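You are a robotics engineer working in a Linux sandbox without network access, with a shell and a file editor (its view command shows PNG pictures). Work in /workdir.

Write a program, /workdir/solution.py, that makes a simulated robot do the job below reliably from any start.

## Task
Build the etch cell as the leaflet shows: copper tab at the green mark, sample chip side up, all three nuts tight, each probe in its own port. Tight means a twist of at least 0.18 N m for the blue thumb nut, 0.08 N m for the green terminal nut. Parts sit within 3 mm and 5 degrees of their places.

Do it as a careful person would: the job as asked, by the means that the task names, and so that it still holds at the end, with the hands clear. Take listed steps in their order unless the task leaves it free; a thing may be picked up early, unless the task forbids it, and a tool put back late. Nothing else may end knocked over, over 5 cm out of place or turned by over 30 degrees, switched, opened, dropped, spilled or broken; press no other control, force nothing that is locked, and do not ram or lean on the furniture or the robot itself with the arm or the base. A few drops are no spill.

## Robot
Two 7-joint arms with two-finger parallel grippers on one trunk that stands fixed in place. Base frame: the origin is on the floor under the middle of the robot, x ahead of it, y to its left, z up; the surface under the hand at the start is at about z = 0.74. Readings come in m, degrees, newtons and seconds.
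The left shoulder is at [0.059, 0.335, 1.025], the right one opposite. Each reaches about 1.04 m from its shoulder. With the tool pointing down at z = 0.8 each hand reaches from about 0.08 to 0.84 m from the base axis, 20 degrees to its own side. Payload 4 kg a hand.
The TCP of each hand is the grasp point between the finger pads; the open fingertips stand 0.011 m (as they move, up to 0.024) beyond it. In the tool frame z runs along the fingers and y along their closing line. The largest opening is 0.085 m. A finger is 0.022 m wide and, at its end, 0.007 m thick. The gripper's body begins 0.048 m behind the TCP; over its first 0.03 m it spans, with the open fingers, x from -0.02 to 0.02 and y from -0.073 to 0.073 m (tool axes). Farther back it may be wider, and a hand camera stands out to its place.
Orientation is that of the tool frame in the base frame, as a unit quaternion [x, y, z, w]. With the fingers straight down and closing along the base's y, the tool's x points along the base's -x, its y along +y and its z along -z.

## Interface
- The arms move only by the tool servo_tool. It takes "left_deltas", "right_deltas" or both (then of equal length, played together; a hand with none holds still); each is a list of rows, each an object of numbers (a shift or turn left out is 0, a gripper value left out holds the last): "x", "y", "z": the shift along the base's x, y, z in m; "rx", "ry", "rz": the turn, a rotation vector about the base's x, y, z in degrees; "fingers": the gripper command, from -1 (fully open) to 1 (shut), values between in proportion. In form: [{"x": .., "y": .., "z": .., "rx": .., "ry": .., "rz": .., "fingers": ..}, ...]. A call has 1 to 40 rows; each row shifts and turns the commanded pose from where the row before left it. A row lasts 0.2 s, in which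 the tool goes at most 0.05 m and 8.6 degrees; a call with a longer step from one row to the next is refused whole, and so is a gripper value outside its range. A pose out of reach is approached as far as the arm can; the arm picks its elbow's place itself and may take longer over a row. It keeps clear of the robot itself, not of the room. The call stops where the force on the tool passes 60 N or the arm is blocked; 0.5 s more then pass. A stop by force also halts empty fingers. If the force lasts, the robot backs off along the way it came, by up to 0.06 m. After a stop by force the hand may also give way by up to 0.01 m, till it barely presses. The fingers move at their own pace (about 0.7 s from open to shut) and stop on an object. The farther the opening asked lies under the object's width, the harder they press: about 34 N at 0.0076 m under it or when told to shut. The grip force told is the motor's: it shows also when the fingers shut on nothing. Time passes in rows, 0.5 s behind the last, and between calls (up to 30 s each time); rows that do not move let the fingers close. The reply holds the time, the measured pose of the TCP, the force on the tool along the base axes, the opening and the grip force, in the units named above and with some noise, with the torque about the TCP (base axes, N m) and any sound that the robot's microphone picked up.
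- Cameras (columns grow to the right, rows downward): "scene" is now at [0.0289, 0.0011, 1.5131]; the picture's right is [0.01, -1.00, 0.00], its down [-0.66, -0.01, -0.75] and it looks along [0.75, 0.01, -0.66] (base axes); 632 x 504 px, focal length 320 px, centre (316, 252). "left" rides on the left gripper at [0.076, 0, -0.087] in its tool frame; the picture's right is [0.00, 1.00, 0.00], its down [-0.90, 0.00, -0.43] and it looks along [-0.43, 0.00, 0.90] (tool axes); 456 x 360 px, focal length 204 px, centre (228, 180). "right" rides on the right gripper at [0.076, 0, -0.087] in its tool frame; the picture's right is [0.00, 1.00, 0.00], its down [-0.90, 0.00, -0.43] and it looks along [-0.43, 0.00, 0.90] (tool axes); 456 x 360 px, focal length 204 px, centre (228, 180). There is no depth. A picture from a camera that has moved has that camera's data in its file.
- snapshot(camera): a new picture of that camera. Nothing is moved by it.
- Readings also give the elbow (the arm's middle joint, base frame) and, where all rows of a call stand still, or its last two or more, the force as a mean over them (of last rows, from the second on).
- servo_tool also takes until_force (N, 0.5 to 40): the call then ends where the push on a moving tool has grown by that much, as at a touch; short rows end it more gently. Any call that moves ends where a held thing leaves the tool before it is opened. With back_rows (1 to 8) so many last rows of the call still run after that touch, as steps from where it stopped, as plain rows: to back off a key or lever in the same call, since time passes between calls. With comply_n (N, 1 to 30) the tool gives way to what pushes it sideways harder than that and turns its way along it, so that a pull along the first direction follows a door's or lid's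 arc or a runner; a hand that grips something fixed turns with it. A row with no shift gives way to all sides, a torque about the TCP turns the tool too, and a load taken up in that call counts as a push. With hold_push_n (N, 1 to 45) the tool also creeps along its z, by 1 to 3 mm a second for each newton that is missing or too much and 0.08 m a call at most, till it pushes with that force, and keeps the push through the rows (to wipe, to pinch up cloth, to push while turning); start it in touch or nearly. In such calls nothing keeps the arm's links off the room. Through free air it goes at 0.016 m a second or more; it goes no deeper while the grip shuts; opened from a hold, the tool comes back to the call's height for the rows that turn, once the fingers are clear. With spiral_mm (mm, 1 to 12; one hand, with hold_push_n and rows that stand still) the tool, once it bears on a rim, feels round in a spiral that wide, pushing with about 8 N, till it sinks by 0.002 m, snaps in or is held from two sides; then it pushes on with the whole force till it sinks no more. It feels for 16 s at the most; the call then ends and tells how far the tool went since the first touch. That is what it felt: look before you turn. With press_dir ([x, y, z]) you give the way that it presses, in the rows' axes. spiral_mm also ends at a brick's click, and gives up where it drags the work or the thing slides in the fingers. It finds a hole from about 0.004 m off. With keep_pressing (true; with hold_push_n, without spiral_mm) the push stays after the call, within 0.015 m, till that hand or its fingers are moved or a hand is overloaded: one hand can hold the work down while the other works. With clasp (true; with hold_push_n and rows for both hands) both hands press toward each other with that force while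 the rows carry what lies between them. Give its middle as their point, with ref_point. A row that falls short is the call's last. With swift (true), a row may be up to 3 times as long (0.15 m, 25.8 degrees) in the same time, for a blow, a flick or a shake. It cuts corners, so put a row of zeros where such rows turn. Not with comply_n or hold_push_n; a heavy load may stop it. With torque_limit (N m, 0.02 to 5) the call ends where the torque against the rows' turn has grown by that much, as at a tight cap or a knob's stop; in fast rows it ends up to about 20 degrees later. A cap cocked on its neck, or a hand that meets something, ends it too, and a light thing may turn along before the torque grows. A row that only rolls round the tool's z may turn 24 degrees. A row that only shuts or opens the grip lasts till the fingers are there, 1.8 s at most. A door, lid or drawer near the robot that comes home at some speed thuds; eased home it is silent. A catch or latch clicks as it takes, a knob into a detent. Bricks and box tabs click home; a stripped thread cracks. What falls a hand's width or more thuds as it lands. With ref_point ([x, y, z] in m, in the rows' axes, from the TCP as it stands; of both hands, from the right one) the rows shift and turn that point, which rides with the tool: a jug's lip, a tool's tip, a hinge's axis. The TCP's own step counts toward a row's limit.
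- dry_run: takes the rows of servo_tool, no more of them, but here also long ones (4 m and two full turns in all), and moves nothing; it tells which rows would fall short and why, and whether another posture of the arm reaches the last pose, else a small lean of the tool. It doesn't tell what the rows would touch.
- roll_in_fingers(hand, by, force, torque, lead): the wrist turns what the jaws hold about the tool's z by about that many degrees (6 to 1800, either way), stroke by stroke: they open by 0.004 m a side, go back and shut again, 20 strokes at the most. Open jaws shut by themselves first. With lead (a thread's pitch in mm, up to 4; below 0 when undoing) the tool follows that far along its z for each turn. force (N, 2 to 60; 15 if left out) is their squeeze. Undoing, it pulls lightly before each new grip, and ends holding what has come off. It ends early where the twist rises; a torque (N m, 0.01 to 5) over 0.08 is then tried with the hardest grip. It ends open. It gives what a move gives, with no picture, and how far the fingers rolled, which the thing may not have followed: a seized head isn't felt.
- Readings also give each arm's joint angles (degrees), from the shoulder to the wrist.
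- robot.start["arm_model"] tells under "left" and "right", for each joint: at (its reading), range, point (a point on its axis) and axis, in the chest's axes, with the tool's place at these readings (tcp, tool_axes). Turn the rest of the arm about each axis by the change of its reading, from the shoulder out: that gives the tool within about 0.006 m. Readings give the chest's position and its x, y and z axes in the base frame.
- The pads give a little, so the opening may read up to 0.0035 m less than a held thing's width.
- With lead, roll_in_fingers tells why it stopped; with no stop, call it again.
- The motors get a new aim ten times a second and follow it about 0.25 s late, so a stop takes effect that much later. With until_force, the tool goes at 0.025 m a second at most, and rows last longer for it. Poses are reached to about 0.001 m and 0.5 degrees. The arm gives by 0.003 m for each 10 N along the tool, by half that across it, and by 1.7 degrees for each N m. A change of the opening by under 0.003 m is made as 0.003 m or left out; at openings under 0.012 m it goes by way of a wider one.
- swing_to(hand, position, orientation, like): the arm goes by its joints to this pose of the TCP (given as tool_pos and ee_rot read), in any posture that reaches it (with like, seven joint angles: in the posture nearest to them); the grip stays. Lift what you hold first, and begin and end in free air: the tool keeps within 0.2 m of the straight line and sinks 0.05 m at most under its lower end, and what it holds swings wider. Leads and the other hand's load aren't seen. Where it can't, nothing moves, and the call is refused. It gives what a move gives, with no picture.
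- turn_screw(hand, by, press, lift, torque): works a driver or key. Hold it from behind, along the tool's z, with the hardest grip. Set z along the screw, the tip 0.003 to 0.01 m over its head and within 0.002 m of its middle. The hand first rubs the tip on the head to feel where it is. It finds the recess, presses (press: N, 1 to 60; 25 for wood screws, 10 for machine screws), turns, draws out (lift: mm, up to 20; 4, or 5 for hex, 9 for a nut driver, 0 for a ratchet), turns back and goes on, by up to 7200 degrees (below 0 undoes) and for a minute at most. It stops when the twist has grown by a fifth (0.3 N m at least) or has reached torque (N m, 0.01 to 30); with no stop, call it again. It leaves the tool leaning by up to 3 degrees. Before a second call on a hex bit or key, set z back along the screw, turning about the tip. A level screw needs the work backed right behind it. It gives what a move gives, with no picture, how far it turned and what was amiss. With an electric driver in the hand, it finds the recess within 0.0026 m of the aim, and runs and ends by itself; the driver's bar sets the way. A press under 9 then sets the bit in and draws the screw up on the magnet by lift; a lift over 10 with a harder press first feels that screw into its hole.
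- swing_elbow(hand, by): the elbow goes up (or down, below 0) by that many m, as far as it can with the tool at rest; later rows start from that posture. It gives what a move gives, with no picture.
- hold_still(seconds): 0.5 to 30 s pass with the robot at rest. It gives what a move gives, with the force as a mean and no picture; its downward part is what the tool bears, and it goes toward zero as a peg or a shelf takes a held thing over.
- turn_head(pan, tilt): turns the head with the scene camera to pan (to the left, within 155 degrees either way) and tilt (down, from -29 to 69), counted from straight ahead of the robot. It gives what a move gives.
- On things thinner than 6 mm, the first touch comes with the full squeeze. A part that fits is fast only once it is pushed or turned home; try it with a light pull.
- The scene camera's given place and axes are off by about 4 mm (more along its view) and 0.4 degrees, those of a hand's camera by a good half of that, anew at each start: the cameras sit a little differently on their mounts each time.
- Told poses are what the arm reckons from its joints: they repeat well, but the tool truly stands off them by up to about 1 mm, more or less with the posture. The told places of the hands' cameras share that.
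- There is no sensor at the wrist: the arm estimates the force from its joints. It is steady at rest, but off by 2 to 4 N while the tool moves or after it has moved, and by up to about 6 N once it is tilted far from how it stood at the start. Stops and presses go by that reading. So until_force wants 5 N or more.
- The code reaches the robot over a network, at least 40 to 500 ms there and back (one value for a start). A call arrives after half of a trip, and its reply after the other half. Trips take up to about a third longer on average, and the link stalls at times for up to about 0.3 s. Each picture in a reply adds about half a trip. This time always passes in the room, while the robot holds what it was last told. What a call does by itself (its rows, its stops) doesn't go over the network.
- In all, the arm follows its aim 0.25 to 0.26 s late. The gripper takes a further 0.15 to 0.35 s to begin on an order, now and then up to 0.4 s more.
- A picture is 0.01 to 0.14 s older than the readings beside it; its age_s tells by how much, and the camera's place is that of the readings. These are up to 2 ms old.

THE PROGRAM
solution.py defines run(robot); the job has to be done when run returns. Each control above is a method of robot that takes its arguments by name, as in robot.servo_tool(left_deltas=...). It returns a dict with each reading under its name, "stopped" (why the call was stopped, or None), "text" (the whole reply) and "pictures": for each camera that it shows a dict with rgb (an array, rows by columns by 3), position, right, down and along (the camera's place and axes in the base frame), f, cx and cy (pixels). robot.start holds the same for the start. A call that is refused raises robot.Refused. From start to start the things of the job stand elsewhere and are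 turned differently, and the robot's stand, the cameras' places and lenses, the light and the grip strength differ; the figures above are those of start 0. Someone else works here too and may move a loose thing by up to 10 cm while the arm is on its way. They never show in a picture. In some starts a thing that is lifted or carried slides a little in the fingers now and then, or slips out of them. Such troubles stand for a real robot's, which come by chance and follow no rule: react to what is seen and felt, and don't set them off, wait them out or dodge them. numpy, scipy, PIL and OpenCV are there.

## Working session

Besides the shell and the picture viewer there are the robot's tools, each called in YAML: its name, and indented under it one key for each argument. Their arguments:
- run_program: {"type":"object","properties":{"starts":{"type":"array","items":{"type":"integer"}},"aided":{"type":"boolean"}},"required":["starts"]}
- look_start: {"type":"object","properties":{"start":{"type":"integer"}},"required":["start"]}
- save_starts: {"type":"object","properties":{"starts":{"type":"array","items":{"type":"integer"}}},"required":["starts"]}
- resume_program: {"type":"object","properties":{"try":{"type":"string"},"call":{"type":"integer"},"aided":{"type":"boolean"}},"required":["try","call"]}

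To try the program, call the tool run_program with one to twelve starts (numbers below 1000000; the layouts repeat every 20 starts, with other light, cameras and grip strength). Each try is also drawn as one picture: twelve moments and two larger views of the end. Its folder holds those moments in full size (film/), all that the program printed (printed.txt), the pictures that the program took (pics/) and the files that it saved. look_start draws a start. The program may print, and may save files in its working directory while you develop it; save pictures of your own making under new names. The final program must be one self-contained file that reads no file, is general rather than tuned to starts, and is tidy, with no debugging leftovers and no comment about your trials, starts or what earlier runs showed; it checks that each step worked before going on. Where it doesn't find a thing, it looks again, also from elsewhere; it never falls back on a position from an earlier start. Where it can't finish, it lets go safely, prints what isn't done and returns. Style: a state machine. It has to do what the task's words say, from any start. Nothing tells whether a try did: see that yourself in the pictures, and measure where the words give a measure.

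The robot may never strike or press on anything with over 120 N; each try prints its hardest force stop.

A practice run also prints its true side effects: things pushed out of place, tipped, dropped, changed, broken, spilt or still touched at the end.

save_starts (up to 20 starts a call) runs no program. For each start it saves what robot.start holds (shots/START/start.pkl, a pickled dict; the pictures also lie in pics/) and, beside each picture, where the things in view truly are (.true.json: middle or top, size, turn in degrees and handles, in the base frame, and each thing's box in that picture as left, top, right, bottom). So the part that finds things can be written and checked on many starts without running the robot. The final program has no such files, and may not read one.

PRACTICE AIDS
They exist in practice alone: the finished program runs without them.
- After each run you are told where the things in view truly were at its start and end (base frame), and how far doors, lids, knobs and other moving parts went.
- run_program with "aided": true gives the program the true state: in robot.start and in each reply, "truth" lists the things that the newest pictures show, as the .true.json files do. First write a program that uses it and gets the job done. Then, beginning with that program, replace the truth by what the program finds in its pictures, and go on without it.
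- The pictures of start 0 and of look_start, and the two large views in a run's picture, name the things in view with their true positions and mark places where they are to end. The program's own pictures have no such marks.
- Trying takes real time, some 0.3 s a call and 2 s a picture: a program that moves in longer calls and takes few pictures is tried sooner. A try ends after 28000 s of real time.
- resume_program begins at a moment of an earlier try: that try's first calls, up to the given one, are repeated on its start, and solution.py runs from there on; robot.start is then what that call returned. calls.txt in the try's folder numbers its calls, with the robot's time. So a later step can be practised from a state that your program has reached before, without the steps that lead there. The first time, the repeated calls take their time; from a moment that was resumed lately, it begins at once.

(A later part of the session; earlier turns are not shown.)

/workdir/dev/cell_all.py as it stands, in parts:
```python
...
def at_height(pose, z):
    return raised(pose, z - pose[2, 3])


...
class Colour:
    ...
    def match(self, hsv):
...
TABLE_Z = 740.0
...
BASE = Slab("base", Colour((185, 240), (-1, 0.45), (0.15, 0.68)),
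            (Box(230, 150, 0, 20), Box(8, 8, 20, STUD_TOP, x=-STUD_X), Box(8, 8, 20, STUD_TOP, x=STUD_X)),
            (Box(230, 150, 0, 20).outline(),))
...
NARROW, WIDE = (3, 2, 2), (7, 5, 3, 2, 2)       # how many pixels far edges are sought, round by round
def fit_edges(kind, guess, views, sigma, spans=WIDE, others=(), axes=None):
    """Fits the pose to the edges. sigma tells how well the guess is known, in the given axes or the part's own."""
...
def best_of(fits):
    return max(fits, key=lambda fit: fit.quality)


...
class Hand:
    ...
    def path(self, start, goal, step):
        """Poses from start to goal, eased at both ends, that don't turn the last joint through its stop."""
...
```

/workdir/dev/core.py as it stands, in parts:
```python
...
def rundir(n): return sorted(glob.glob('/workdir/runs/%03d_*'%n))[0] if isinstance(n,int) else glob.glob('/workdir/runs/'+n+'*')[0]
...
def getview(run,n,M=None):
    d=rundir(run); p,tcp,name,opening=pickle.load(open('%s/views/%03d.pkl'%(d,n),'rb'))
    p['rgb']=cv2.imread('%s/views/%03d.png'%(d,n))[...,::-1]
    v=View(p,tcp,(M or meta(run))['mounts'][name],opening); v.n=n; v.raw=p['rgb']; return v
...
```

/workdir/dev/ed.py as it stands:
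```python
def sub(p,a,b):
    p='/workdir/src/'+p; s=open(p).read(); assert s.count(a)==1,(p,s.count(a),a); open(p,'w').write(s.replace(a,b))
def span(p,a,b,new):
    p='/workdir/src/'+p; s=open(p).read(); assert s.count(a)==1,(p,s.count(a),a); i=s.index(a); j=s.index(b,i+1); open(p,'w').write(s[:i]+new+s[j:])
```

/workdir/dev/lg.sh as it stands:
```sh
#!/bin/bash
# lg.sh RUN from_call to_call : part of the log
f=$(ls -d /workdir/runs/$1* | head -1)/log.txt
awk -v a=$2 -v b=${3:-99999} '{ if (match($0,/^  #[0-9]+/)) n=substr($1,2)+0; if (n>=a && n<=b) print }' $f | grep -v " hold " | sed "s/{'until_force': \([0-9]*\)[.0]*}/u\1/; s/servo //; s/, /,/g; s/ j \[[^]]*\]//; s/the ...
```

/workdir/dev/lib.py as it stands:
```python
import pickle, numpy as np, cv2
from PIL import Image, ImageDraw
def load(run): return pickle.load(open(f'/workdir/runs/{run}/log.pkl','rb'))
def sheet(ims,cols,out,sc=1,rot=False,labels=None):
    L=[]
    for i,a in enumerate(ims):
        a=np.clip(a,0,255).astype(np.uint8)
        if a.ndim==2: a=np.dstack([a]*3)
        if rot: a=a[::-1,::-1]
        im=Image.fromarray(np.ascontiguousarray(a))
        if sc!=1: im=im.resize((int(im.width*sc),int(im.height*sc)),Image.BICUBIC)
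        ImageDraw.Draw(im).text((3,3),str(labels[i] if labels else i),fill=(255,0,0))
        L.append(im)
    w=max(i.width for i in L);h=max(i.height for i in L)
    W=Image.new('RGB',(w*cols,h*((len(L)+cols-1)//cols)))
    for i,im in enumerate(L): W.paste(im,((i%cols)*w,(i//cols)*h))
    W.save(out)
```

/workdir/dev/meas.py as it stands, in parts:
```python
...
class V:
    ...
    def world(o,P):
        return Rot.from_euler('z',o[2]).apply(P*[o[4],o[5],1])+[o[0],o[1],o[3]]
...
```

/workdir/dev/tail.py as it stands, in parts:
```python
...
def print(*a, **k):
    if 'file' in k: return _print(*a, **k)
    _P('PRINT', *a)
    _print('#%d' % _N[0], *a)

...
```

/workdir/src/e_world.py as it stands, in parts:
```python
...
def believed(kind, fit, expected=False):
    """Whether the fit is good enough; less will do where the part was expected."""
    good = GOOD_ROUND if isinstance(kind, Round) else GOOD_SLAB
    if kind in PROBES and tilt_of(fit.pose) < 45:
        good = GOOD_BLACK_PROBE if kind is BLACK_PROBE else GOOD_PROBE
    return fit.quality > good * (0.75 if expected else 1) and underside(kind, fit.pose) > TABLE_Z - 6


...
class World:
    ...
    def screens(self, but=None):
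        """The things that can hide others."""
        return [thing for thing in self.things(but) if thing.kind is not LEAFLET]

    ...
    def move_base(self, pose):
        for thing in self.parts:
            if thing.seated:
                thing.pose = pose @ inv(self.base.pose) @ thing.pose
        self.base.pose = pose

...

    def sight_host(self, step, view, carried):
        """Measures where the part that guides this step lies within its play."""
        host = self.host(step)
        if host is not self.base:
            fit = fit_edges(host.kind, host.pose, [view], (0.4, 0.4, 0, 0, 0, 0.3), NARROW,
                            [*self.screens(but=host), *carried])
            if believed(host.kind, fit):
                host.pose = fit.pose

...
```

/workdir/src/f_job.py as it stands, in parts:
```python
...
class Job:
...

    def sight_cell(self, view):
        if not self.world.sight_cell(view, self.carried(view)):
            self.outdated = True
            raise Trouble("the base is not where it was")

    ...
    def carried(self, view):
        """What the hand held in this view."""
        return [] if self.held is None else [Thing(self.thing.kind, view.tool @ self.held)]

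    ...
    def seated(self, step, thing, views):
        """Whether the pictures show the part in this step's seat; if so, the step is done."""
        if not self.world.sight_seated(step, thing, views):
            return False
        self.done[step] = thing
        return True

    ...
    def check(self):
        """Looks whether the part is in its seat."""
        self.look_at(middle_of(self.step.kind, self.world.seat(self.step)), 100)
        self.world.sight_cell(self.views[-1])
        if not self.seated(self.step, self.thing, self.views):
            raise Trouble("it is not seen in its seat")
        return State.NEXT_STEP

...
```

View /workdir/pics/a.png

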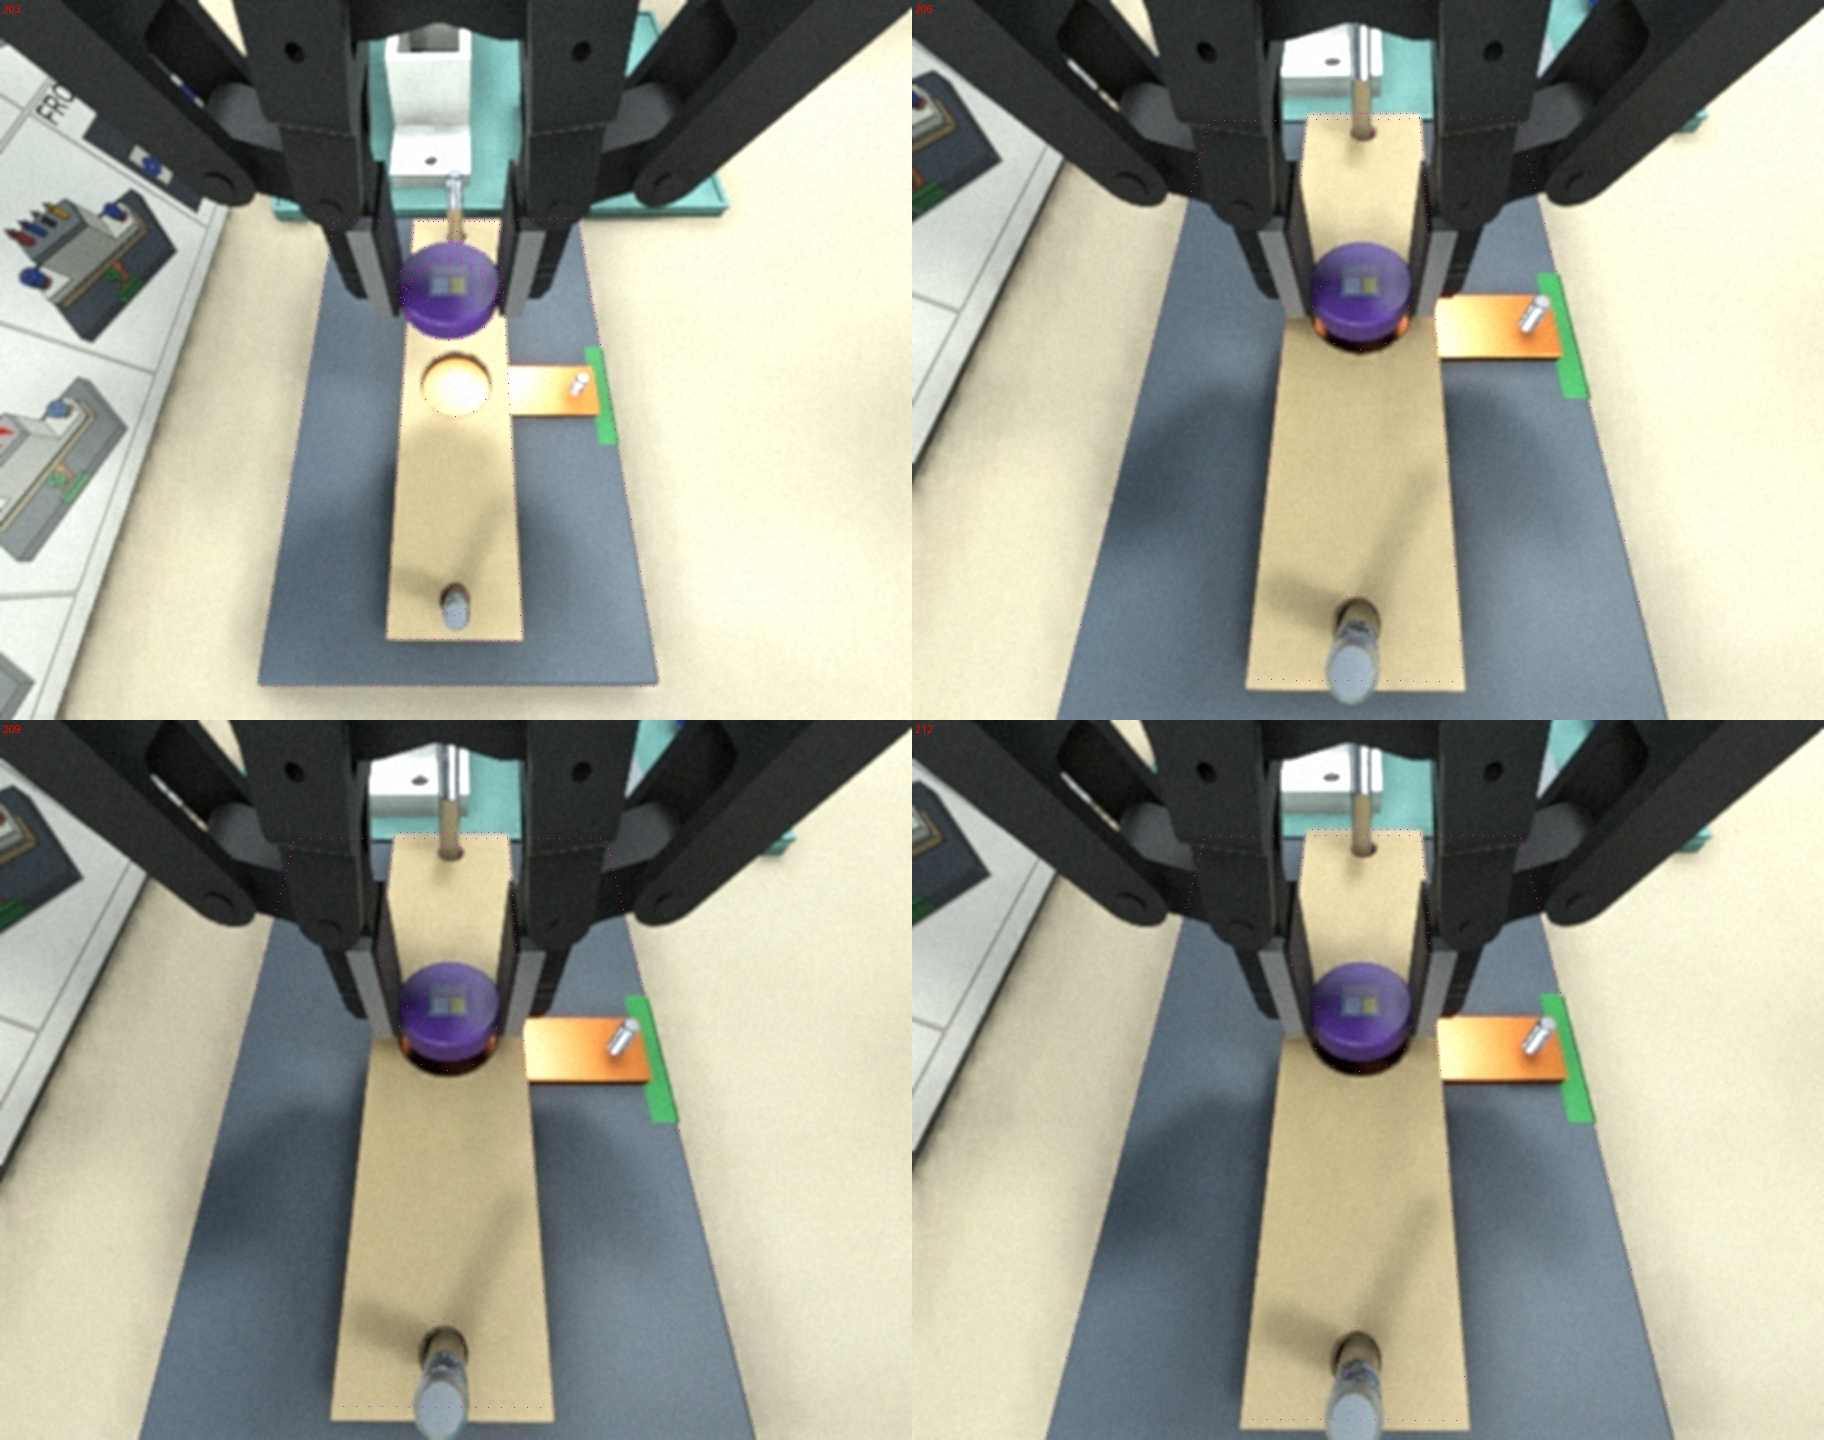

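```bash
cd /workdir/dev; cat > t22.py <<'EOF'
# jumps of the base fit, by state and kind
import sys,re,glob,collections,numpy as np
S=collections.defaultdict(list)
for d in sorted(glob.glob('/workdir/runs/%s_*'%sys.argv[1])):
    state=kind=''; seen={}
    for l in open(d+'/log.txt'):
        m=re.match(r'== (\w+) (.*) call',l)
        if m: state,kind=m.groups(); k=0; continue
        m=re.match(r'    edge base \[(\d+)\] q([\d.]+) .* d\((.*)\|(.*)\)',l)
        if m and state in('ALIGN','CHECK','LOCATE','INSPECT','TIGHTEN'):
            v=[float(x) for x in (m[3]+m[4]).split()]; n=int(m[1])
            if n not in seen: k+=1; seen[n]=(float(m[2]),v); continue
            q,v=max(seen[n],(float(m[2]),v),key=lambda t:t[0])
            S[kind[:9],state[:2]+('1' if k==1 else '+')].append((v[0],v[1],v[5],q,d[-2:],n))
for k,v in sorted(S.items()):
    a=np.array([x[:4] for x in v]); print(k,len(v),'rms',np.round(np.sqrt((a[:,:3]**2).mean(0)),2),'qmin %.2f'%a[:,3].min(),[(x[4],x[5],x[0],x[1]) for x in v if max(abs(x[0]),abs(x[1]))>(1.6 if k[1][2]=='1' else .8)])
EOF
python3 t22.py 021
```

```text
('beige sam', 'AL+') 13 rms [0.15 0.19 0.05] qmin 0.86 []
('beige sam', 'AL1') 12 rms [0.29 0.44 0.04] qmin 0.95 []
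('beige sam', 'CH1') 12 rms [0.24 0.1  0.03] qmin 0.98 []
('black pro', 'AL+') 12 rms [0.21 0.19 0.04] qmin 0.99 []
('black pro', 'AL1') 5 rms [0.25 0.23 0.06] qmin 1.00 []
('black pro', 'CH1') 5 rms [0.26 0.1  0.06] qmin 1.00 []
('black sea', 'AL+') 10 rms [0.14 0.12 0.03] qmin 0.86 []
('black sea', 'AL1') 10 rms [0.62 0.52 0.04] qmin 0.94 []
('black sea', 'CH1') 10 rms [0.14 0.15 0.  ] qmin 0.99 []
('blue prob', 'AL+') 16 rms [0.15 0.2  0.07] qmin 1.00 []
('blue prob', 'AL1') 5 rms [0.08 0.25 0.04] qmin 1.00 []
('blue prob', 'CH1') 5 rms [0.12 0.29 0.08] qmin 0.99 []
('blue thum', 'AL+') 29 rms [0.2  0.15 0.04] qmin 0.87 []
('blue thum', 'AL1') 20 rms [0.76 0.65 0.09] qmin 0.93 []
('blue thum', 'CH1') 18 rms [0.35 0.18 0.08] qmin 0.99 []
('blue thum', 'LO1') 1 rms [0.16 0.15 0.  ] qmin 1.00 []
('blue thum', 'TI1') 1 rms [0.11 0.14 0.  ] qmin 1.00 []
('copper pl', 'AL+') 18 rms [0.06 0.19 0.05] qmin 0.90 []
('copper pl', 'AL1') 14 rms [0.23 0.73 0.07] qmin 0.91 []
('copper pl', 'CH1') 12 rms [0.58 0.18 0.03] qmin 0.99 []
('green ter', 'AL+') 21 rms [0.21 0.33 0.1 ] qmin 0.91 []
('green ter', 'AL1') 9 rms [0.48 1.81 0.09] qmin 0.95 [('40', 511, -0.34, 2.32), ('41', 543, 0.04, 1.73), ('43', 504, -0.83, 2.51), ('45', 547, 0.31, 2.04), ('48', 556, 0.01, 1.8), ('49', 561, -0.36, 1.67), ('50', 552, -0.35, 1.62)]
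('green ter', 'CH1') 9 rms [0.25 1.58 0.12] qmin 0.90 [('40', 680, 0.43, -1.67), ('41', 715, -0.14, -1.95), ('44', 687, -0.06, -2.22), ('50', 722, 0.34, -1.67), ('58', 710, -0.34, -1.84)]
('grey lid', 'AL+') 17 rms [0.19 0.15 0.05] qmin 0.95 []
('grey lid', 'AL1') 9 rms [0.2  0.25 0.07] qmin 0.99 []
('grey lid', 'CH1') 9 rms [0.27 0.23 0.06] qmin 0.99 []
('orange ri', 'AL+') 20 rms [0.17 0.16 0.06] qmin 0.87 []
('orange ri', 'AL1') 20 rms [0.72 0.43 0.08] qmin 0.91 []
('orange ri', 'CH1') 19 rms [0.41 0.27 0.08] qmin 0.99 []
('purple ch', 'AL+') 28 rms [0.7  0.17 0.  ] qmin 0.83 [('46', 206, 1.03, 0.01), ('46', 209, 3.41, 0.09)]
('purple ch', 'AL1') 12 rms [0.55 0.58 0.03] qmin 0.91 []
('purple ch', 'CH1') 12 rms [1.33 0.19 0.03] qmin 0.96 [('46', 229, -4.55, 0.06)]
('purple ch', 'LO1') 5 rms [0.21 0.13 0.04] qmin 0.99 []
('red probe', 'AL+') 17 rms [0.16 0.13 0.05] qmin 1.00 []
('red probe', 'AL1') 6 rms [0.26 0.23 0.06] qmin 1.00 []
('red probe', 'CH1') 5 rms [0.16 0.14 0.  ] qmin 0.99 []
('red probe', 'IN1') 5 rms [0.07 0.13 0.  ] qmin 1.00 []
('white cel', 'AL+') 10 rms [0.21 0.13 0.06] qmin 0.97 []
('white cel', 'AL1') 10 rms [0.82 0.84 0.09] qmin 0.99 [('43', 231, 0.6, -1.65)]
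('white cel', 'CH1') 10 rms [0.22 0.2  0.04] qmin 0.99 []
('yellow pr', 'AL+') 17 rms [0.23 0.14 0.  ] qmin 0.99 []
('yellow pr', 'AL1') 8 rms [0.2  0.28 0.15] qmin 1.00 []
('yellow pr', 'CH1') 7 rms [0.1  0.17 0.  ] qmin 1.00 []
```

```bash
cd /workdir/dev; ./lg.sh 021_start46 260 275 150 | grep -v "^  #" | head -60; for r in 52 57; do grep "PRINT" ../runs/021_start$r/log.txt | cut -c1-150; done
```

```text
    edge base [248,251,254,257,262,265,268,271] q0.86 [668.2 -92.2 740.3 y90.0 t0.0] d(-0.23 -2.23 0.26 | 0.0 0.0 -2.0)
    edge base [248,251,254,257,262,265,268,271] q0.49 [766.6 -92.1 740.8 y90.1 t0.0] d(3.76 3.57 0.79 | 0.0 0.0 2.1)
    edge base [248,251,254,257,262,265,268,271] q0.74 [803.6 197.9 745.1 y89.8 t0.0] d(1.96 -1.52 5.07 | 0.0 0.0 1.8)
    edge base [248,251,254,257,262,265,268,271] q0.35 [712.5 -44.9 741.9 y4.7 t0.0] d(-2.71 -8.57 1.86 | 0.0 0.0 -3.3)
    edge plate tray [248,251,254,257,262,265,268,271] q0.26 [712.9 -84.6 740.0 y179.9 t0.0] d(-2.91 0.56 0.00 | 0.0 0.0 -0.1)
    edge cell tray [248,251,254,257,262,265,268,271] q0.44 [793.6 -347.2 740.0 y-92.3 t0.0] d(-0.97 3.53 0.00 | 0.0 0.0 -0.3)
    edge cell tray [248,251,254,257,262,265,268,271] q0.81 [640.6 -344.5 740.0 y-89.8 t0.0] d(0.51 -1.42 0.00 | 0.0 0.0 2.2)
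    edge plate tray [248,251,254,257,262,265,268,271] q0.80 [640.7 185.5 740.0 y-90.0 t0.0] d(-1.57 2.67 0.00 | 0.0 0.0 2.0)
    edge white cell body [248,251,254,257,262,265,268,271] q0.80 [685.2 -344.5 749.7 y90.0 t0.0] d(3.46 0.95 -2.31 | 0.0 0.0 2.0)
    edge white cell body [248,251,254,257,262,265,268,271] q0.82 [685.4 -344.5 749.8 y90.1 t0.6] d(3.49 0.71 -2.23 | -0.6 0.1 2.1)
    edge white cell body [248,251,254,257,262,265,268,271] q0.82 [685.4 -344.5 749.8 y90.1 t0.6] d(0.02 -0.24 0.08 | -0.6 0.1 0.1)
    edge white cell body [248,251,254,257,262,265,268,271] q0.52 [685.2 -320.5 751.6 y90.1 t0.0] d(-0.57 0.76 -0.44 | 0.0 0.0 2.1)
    edge white cell body [248,251,254,257,262,265,268,271] q0.58 [685.4 -319.8 752.3 y90.2 t0.9] d(0.16 0.63 0.26 | -0.4 0.9 2.2)
    edge white cell body [248,251,254,257,262,265,268,271] q0.57 [685.4 -320.1 752.3 y90.1 t0.8] d(0.48 -0.20 0.76 | -0.4 0.7 0.0)
    edge white cell body [248,251,254,257,262,265,268,271] q0.48 [685.4 -375.5 751.3 y90.2 t0.0] d(0.44 0.59 -0.73 | 0.0 0.0 2.2)
    edge white cell body [248,251,254,257,262,265,268,271] q0.46 [685.5 -374.9 752.1 y90.1 t2.3] d(1.08 0.54 0.14 | 0.0 -2.3 2.1)
    edge white cell body [248,251,254,257,262,265,268,271] q0.47 [685.5 -374.8 751.8 y90.2 t2.2] d(0.72 -0.09 0.52 | -0.1 -2.2 -0.0)
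    edge white cell body [248,251,254,257,262,265,268,271] q0.40 [685.5 -280.7 751.7 y89.6 t0.0] d(-0.74 0.49 -0.33 | 0.0 0.0 1.6)
    edge white cell body [248,251,254,257,262,265,268,271] q0.45 [686.7 -278.0 750.8 y89.4 t2.6] d(2.04 -0.64 -1.18 | -1.5 -2.1 1.3)
    edge white cell body [248,251,254,257,262,265,268,271] q0.48 [686.1 -277.9 750.6 y89.9 t2.5] d(2.83 -0.57 -1.06 | -1.2 -2.2 0.3)
    edge black seal plate [248,251,254,257,262,265,268,271] q0.91 [750.5 185.5 756.3 y90.1 t0.0] d(1.53 -0.55 4.28 | 0.0 0.0 -1.9)
    edge black seal plate [248,251,254,257,262,265,268,271] q0.91 [750.5 185.5 756.2 y90.1 t0.2] d(1.51 -0.58 4.20 | -0.1 -0.2 -1.9)
    edge black seal plate [248,251,254,257,262,265,268,271] q0.91 [750.5 185.5 756.2 y90.1 t0.2] d(-0.02 -0.04 -0.07 | -0.1 -0.2 0.1)
    edge black seal plate [248,251,254,257,262,265,268,271] q0.58 [750.4 202.4 756.7 y90.0 t0.0] d(-5.64 -0.20 4.68 | 0.0 0.0 -2.0)
    edge black seal plate [248,251,254,257,262,265,268,271] q0.55 [750.5 202.6 755.7 y89.6 t4.0] d(-5.41 -0.31 3.70 | 2.8 2.9 -2.5)
    edge black seal plate [248,251,254,257,262,265,268,271] q0.54 [750.5 202.6 755.7 y89.5 t4.0] d(0.24 -0.10 -1.00 | 2.7 2.9 -0.5)
    edge black seal plate [248,251,254,257,262,265,268,271] q0.54 [750.4 162.0 756.6 y90.0 t0.0] d(2.02 -0.49 4.62 | 0.0 0.0 -2.0)
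    edge black seal plate [248,251,254,257,262,265,268,271] q0.56 [750.3 162.1 757.1 y90.1 t1.4] d(2.08 -0.39 5.07 | 1.3 -0.4 -1.9)
    edge black seal plate [248,251,254,257,262,265,268,271] q0.57 [750.2 163.2 757.3 y90.3 t1.8] d(1.12 0.19 0.69 | 1.7 -0.6 0.3)
    edge black seal plate [248,251,254,257,262,265,268,271] q0.27 [767.8 -330.5 750.6 y85.5 t0.0] d(1.56 -1.73 -1.42 | 0.0 0.0 -2.5)
    edge black seal plate [248,251,254,257,262,265,268,271] q0.28 [767.1 -327.8 751.7 y85.2 t9.7] d(4.24 -0.95 -0.28 | 8.7 4.2 -3.2)
    edge black seal plate [248,251,254,257,262,265,268,271] q0.28 [768.2 -327.9 750.2 y85.1 t3.3] d(2.67 -0.17 -0.40 | -2.6 2.0 -0.4)
    edge grey lid [248,251,254,257,262,265,268,271] q0.89 [595.0 -282.7 749.1 y90.1 t0.0] d(1.25 -1.09 -2.93 | 0.0 0.0 -1.9)
    edge grey lid [248,251,254,257,262,265,268,271] q0.88 [595.2 -282.7 749.1 y90.1 t0.8] d(1.25 -1.24 -2.91 | -0.8 0.1 -1.9)
    edge grey lid [248,251,254,257,262,265,268,271] q0.88 [595.2 -282.7 749.1 y90.1 t0.8] d(-0.00 -0.16 0.02 | -0.8 0.0 0.0)
    edge grey lid [248,251,254,257,262,265,268,271] q0.31 [619.4 -154.2 749.1 y90.2 t0.0] d(1.67 -1.54 -2.89 | 0.0 0.0 -5.8)
    edge grey lid [248,251,254,257,262,265,268,271] q0.36 [620.8 -154.5 749.7 y89.9 t5.7] d(1.17 -2.98 -2.25 | -5.6 0.8 -6.1)
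    edge grey lid [248,251,254,257,262,265,268,271] q0.38 [620.6 -154.3 749.2 y89.9 t4.7] d(-0.10 -1.27 0.11 | -4.7 0.6 -0.3)
    edge grey lid [248,251,254,257,262,265,268,271] q0.00 [678.0 -328.0 752.0 y92.0 t0.0] d(0.00 0.00 0.00 | 0.0 0.0 -0.0)
    edge grey lid [248,251,254,257,262,265,268,271] q0.00 [678.0 -328.0 752.0 y92.0 t0.0] d(0.00 0.00 0.00 | 0.0 0.0 -0.0)
    edge grey lid [248,251,254,257,262,265,268,271] q0.00 [678.0 -328.0 752.0 y92.0 t0.0] d(0.00 0.00 0.00 | 0.0 0.0 -0.0)
    edge grey lid [248,251,254,257,262,265,268,271] q0.34 [619.7 -28.0 752.5 y89.9 t0.0] d(0.10 -1.66 0.49 | 0.0 0.0 1.9)
    edge grey lid [248,251,254,257,262,265,268,271] q0.41 [622.7 -28.4 752.4 y89.8 t13.6] d(-0.28 -4.67 0.44 | -13.3 2.8 2.1)
    edge grey lid [248,251,254,257,262,265,268,271] q0.41 [622.6 -28.3 752.2 y89.8 t13.8] d(-0.36 -2.99 -0.33 | -13.6 2.5 0.2)
    any purple chip sample [265,262] q0.93 [667.8 -92.5 768.2 y0.0 t0.0] d(0.50 -0.97 -16.81 | 0.0 0.0 0.0)
    any orange ring [268,271,262] q0.97 [600.4 -372.8 749.3 y0.0 t0.0] d(-0.87 -1.86 -3.21 | 0.0 0.0 0.0)
    any orange ring [268,271,265] q0.97 [600.2 -428.6 749.1 y0.0 t0.0] d(-0.70 -1.98 -3.37 | 0.0 0.0 0.0)
    any blue thumb nut [271,268,265] q0.92 [612.9 -529.1 757.9 y179.8 t166.0] d(-3.41 -14.86 13.45 | -0.0 176.7 21.4)
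    any blue thumb nut [271,268,265] q0.92 [612.9 -529.1 757.9 y179.8 t166.0] d(-3.41 -14.86 13.45 | -0.0 176.7 21.4)
    any blue thumb nut [268,265] q0.91 [514.9 -336.3 747.8 y0.0 t0.0] d(2.51 0.91 3.27 | 0.0 0.0 0.0)
    any green terminal nut [262,248,265] q0.44 [607.5 -83.5 758.2 y-25.2 t90.4] d(10.45 3.05 13.66 | -125.1 6.0 124.2)
    any green terminal nut [262,248,265] q0.14 [599.4 -83.3 780.6 y0.0 t0.0] d(1.38 0.96 1.08 | 0.0 0.0 0.0)
    any green terminal nut [262,248,265] q-0.12 [608.2 -71.0 787.5 y-43.6 t99.1] d(-1.10 -15.57 8.02 | -111.6 43.4 95.4)
    any green terminal nut [262,248,265] q0.44 [594.1 -70.0 772.6 y0.0 t0.0] d(-2.99 -1.62 -6.92 | 0.0 0.0 0.0)
    any green terminal nut [265,262,268] q0.38 [587.3 -106.9 770.5 y1.5 t90.0] d(-11.61 9.56 -8.97 | -2.3 89.9 2.3)
    round yellow probe [265,271] q0.05 [762.1 -278.0 750.0 y-89.8 t0.0] d(0.04 -0.25 0.00 | 0.0 0.0 0.0)
    patch yellow probe [265,271] q-41.02 [761.9 -277.9 747.8 y-89.8 t0.0] d(-0.13 -0.20 -2.15 | 0.0 0.0 0.0)
    round yellow probe [271,265] q0.90 [761.9 -322.1 750.0 y-89.8 t0.0] d(0.13 -0.60 0.00 | 0.0 0.0 0.0)
    patch yellow probe [271,265] q0.96 [761.6 -322.3 751.2 y-89.8 t0.0] d(0.19 -0.25 1.23 | 0.0 0.0 0.0)
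    round yellow probe [265] q0.00 [761.6 -365.8 750.0 y-89.8 t0.0] d(-0.16 -1.07 0.00 | 0.0 0.0 0.0)
PRINT purple chip sample: it is no longer where it was seen
PRINT purple chip sample: looking for it
PRINT black seal plate: the left hand did not get where it was sent: stopped in row 13 (left hand): the held thing left the tool; the commanded pose i
PRINT black seal plate: looking for it
PRINT black seal plate: no way was found to take it
PRINT black seal plate: no way was found to take it
PRINT black seal plate: no way was found to take it
PRINT black seal plate: no way was found to take it
PRINT black seal plate: no way was found to take it
PRINT Not done: black seal plate, white cell body, orange ring, orange ring, blue thumb nut, blue thumb nut, green terminal nut, grey lid, yellow prob
PRINT orange ring: the fingers did not get hold of it
PRINT orange ring: looking for it
PRINT orange ring: no way was found to take it
PRINT orange ring: no way was found to take it
PRINT orange ring: no way was found to take it
PRINT orange ring: looking for it
PRINT orange ring: no way was found to take it
PRINT orange ring: no way was found to take it
PRINT Not done: orange ring, blue thumb nut, blue thumb nut, green terminal nut, grey lid, yellow probe, black probe, blue probe, red probe.
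```

```bash
cd /workdir/dev; python3 - <<'EOF'
from ed import *
span('e_world.py','    def sight_cell(','    def sight_host(','''    def sight_cell(self, view, carried=(), doubt=3.0):
        """Measures the base anew, with what is on it; returns whether it was seen. doubt tells how far it may be off."""
        guess, others = at_height(self.base.pose, TABLE_Z), [*self.screens(but=self.base), *carried]
        fit = best_of(fit_edges(BASE, guess, [view], (doubt, doubt, 0.3, 0, 0, doubt / 3), spans, others)
                      for spans in (NARROW, WIDE)[:1 + (doubt > 1)])
        if believed(BASE, fit):
            self.move_base(fit.pose)
        return believed(BASE, fit)

''')
sub('f_job.py','''            self.world.sight_cell(view, self.carried(view))
            self.world.sight_host''','''            self.world.sight_cell(view, self.carried(view), doubt=0.5)      # from this near, its ends may not show
            self.world.sight_host''')
sub('f_job.py','''        self.world.sight_cell(self.views[-1])
        if not self.seated(''','''        self.world.sight_cell(self.views[-1])
        self.world.sight_host(self.step, self.views[-1], [])
        if not self.seated(''')
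EOF
ls ../runs/021_start52/states | grep -v '\.r' | tail -32 | tr '\n' ' '; echo; ls ../runs/021_start57/states | grep -v '\.r' | tail -42 | tr '\n' ' '; ls ../runs/021_start52 ../runs/021_start52/film
```

```text
0174_ALIGN 0183_INSERT 0189_CHECK 0197_LOCATE 0197_NEXT_STEP 0204_CHOOSE 0205_PICK 0215_ALIGN 0216_LOCATE 0216_NEXT_STEP 0216_RECOVER 0223_LOCATE 0223_SEARCH 0230_CHOOSE 0230_LOCATE 0230_NEXT_STEP 0230_RECOVER 0237_CHOOSE 0237_RECOVER 0237_SURVEY 0264_LOCATE 0264_NEXT_STEP 0272_CHOOSE 0272_LOCATE 0272_NEXT_STEP 0272_RECOVER 0279_CHOOSE 0279_LOCATE 0279_NEXT_STEP 0279_RECOVER 0286_CHOOSE 0286_FINISH 
0223_CHOOSE 0224_PICK 0234_ALIGN 0240_INSERT 0247_CHECK 0255_LOCATE 0255_NEXT_STEP 0262_CHOOSE 0263_PICK 0273_ALIGN 0279_INSERT 0286_CHECK 0294_LOCATE 0294_NEXT_STEP 0301_CHOOSE 0302_PICK 0309_RECOVER 0312_LOCATE 0312_NEXT_STEP 0319_LOCATE 0319_SEARCH 0326_CHOOSE 0326_LOCATE 0326_NEXT_STEP 0326_RECOVER 0333_CHOOSE 0333_RECOVER 0333_SURVEY 0361_LOCATE 0361_NEXT_STEP 0368_CHOOSE 0368_LOCATE 0368_NEXT_STEP 0368_RECOVER 0375_SEARCH 0388_LOCATE 0395_CHOOSE 0395_LOCATE 0395_NEXT_STEP 0395_RECOVER 0402_CHOOSE 0402_FINISH ../runs/021_start52:
calls.txt
film
film.png
log.txt
meta.pkl
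pics
printed.txt
solution.py
states
views

../runs/021_start52/film:
00_0s.png
01_39s.png
02_54s.png
03_81s.png
04_99s.png
05_161s.png
06_196s.png
07_247s.png
08_298s.png
09_370s.png
10_439s.png
11_546s.png
```

```bash
cd /workdir/dev; ./lg.sh 021_start52 205 230 170 | grep -v "edge.*q0\.[0-6]" | tail -32; ./lg.sh 021_start57 294 326 170 | grep -v "q0\.[0-6]"; python3 - <<'EOF'
from core import *
ims=[];lab=[]
for r,ns in (('021_start52',(226,229,230)),('021_start57',(298,301,306,316,319,326))):
    for n in ns:
        for m in (n,n+1,n-1):
            if os.path.exists(rundir(r)+'/views/%03d.png'%m):
                ims.append(getview(r,m).raw); lab.append('%s %d'%(r[-2:],m)); break
sheet(ims,3,'/workdir/pics/a.png',1.3,True,lab)
EOF
```

```text
  #206 t387 l n1  pos [747.6,225.4,883.5] F [-0.5,0.8,1.8] open 54.5 gf 0 
  #207 t389 l n7  pos [749.7,235.4,810.5] F [-1.6,1.4,1.4] open 54.5 gf 0 
    edge black seal plate [209] q0.91 [750.1 235.1 756.0 y90.3 t0.0] d(0.03 0.03 0.00 | 0.0 0.0 0.0)
  #210 t392 l n7 u7 pos [749.3,235.3,783.9] F [-0.2,0.6,1.2] open 54.5 gf 0 
  #211 t394 l n4 u7 pos [750.1,234.6,778.0] F [0.1,1.2,0.9] open 54.5 gf 0 
  #212 t396 l n1  pos [750.2,235.7,779.1] F [0.0,1.4,0.6] open 44.0 gf 42 
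  #213 t398 l n7  pos [750.2,235.4,834.1] F [-1.1,1.2,-0.6] open 44.0 gf 42 
    edge black seal plate [215] q0.97 [750.1 235.0 810.6 y90.3 t0.3] d(-0.00 -0.06 0.25 | 0.3 0.0 -0.2)
== ALIGN black seal plate call 215 real 547
  #216 t402 l n20  pos [699.7,84.6,869.8] F [-0.1,0.9,1.6] open 26.0 gf 2 STOP stopped in row 13 (left hand): the held thing left the tool; the commanded pose is now the 
PRINT black seal plate: the left hand did not get where it was sent: stopped in row 13 (left hand): the held thing left the tool; the commanded pose is now the measured o
== RECOVER black seal plate call 216 real 551
== NEXT_STEP black seal plate call 216 real 551
== LOCATE black seal plate call 216 real 551
  #217 t404 l n1  pos [699.6,84.4,869.8] F [-0.2,1.0,1.8] open 85.3 gf 0 
  #218 t408 l n15  pos [710.0,81.3,875.6] F [-1.0,2.0,1.8] open 85.3 gf 0 
  #221 t413 l n17  pos [698.5,74.4,876.2] F [0.6,2.1,0.4] open 85.3 gf 0 
== SEARCH black seal plate call 223 real 561
PRINT black seal plate: looking for it
    edge black seal plate [220,223] q0.97 [738.9 102.9 756.1 y128.9 t15.2] d(-1.46 -0.05 4.11 | 14.6 -3.9 1.4)
    edge black seal plate [220,223] q0.97 [738.9 102.9 756.1 y128.9 t15.2] d(-0.99 0.50 0.01 | 14.6 -4.1 0.3)
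== LOCATE black seal plate call 223 real 562
  #224 t417 l n1  pos [698.5,74.3,876.1] F [0.5,2.1,0.5] open 85.3 gf 0 
  #225 t420 l n10  pos [740.3,96.5,883.4] F [-1.2,0.8,1.5] open 85.3 gf 0 
  #228 t426 l n17  pos [731.4,96.7,883.6] F [-0.1,0.3,1.8] open 85.3 gf 0 
    edge black seal plate [227,230] q0.97 [738.8 102.9 756.6 y128.8 t15.0] d(0.14 0.24 0.42 | -0.1 0.2 -0.1)
    edge black seal plate [227,230] q0.97 [738.8 102.9 756.6 y128.8 t15.0] d(-0.58 0.64 0.17 | 14.5 -3.8 0.3)
== CHOOSE black seal plate call 230 real 573
PRINT black seal plate: no way was found to take it
== RECOVER black seal plate call 230 real 574
== NEXT_STEP black seal plate call 230 real 574
== LOCATE black seal plate call 230 real 574
  #295 t475 r n1  pos [633.3,154.9,894.2] F [1.6,-1.0,-0.5] open 85.1 gf 0 
  #296 t481 r n25  pos [770.5,-289.9,880.4] F [1.4,-1.7,1.0] open 85.1 gf 0 
  #299 t486 r n15  pos [768.6,-300.5,881.1] F [0.4,-2.6,2.2] open 85.1 gf 0 
    any orange ring [298,301] q0.84 [763.6 -293.1 747.2 y0.0 t0.0] d(0.51 -0.47 -0.78 | 0.0 0.0 0.0)
== CHOOSE orange ring call 301 real 645
  #302 dry every row is in reach
== PICK orange ring call 302 real 647
    plan right seat grip (-0.00 0.00 -26.74 | 0.0 0.0 0.0) take [763.6 -293.1 774.7 y-90.0 t0.0] leave [667.0 -14.0 819.9 y-75.0 t0.0]
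  #303 t490 r n1  pos [768.6,-300.4,881.3] F [0.3,-2.8,2.1] open 31.5 gf 0 
  #304 t497 r n32  pos [763.8,-292.8,806.0] F [0.8,-0.7,1.8] open 31.5 gf 0 
  #307 t500 r n7 u7 pos [763.7,-292.9,779.3] F [-0.8,-0.3,-0.1] open 31.5 gf 0 
  #308 t501 r n4 u7 pos [763.7,-292.7,774.5] F [-1.4,-1.4,-0.8] open 31.5 gf 0 
  #309 t503 r n1  pos [764.2,-293.2,776.7] F [-0.8,-2.0,2.9] open 0.0 gf 24 STOP stopped in row 1 (right hand): the held thing left the tool; the commanded pose is now th
== RECOVER orange ring call 309 real 662
  #310 t504 r n1  pos [764.1,-293.2,776.4] F [0.2,-0.7,0.2] open 31.9 gf 0 
  #311 t505 r n4 u7 pos [764.5,-293.2,790.1] F [1.0,-0.4,-0.9] open 31.9 gf 0 
  #312 t507 r n5  pos [764.9,-293.5,882.0] F [0.3,-0.9,1.4] open 31.9 gf 0 
== NEXT_STEP orange ring call 312 real 668
== LOCATE orange ring call 312 real 668
  #313 t508 r n1  pos [764.9,-293.1,882.0] F [0.5,-0.7,0.9] open 85.1 gf 0 
  #314 t513 r n19  pos [771.2,-293.6,882.2] F [0.8,-1.4,1.4] open 85.1 gf 0 
  #317 t518 r n15  pos [767.0,-302.5,881.8] F [0.8,-0.3,-0.4] open 85.1 gf 0 
== SEARCH orange ring call 319 real 679
PRINT orange ring: looking for it
    any orange ring [316,319] q0.84 [775.5 -292.8 748.0 y0.0 t0.0] d(-0.72 0.29 -4.46 | 0.0 0.0 0.0)
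== LOCATE orange ring call 319 real 679
  #320 t520 r n1  pos [767.0,-302.5,881.8] F [0.9,-0.2,-0.5] open 85.1 gf 0 
  #321 t526 r n23  pos [778.3,-286.5,881.3] F [-0.5,-1.2,0.5] open 85.1 gf 0 
  #324 t530 r n15  pos [778.7,-298.5,881.9] F [0.0,-1.0,-1.0] open 85.1 gf 0 
    any orange ring [323,326] q0.80 [775.5 -292.8 747.2 y0.0 t0.0] d(-0.02 -0.05 -0.76 | 0.0 0.0 0.0)
== CHOOSE orange ring call 326 real 689
PRINT orange ring: no way was found to take it
== RECOVER orange ring call 326 real 690
== NEXT_STEP orange ring call 326 real 690
== LOCATE orange ring call 326 real 690
```

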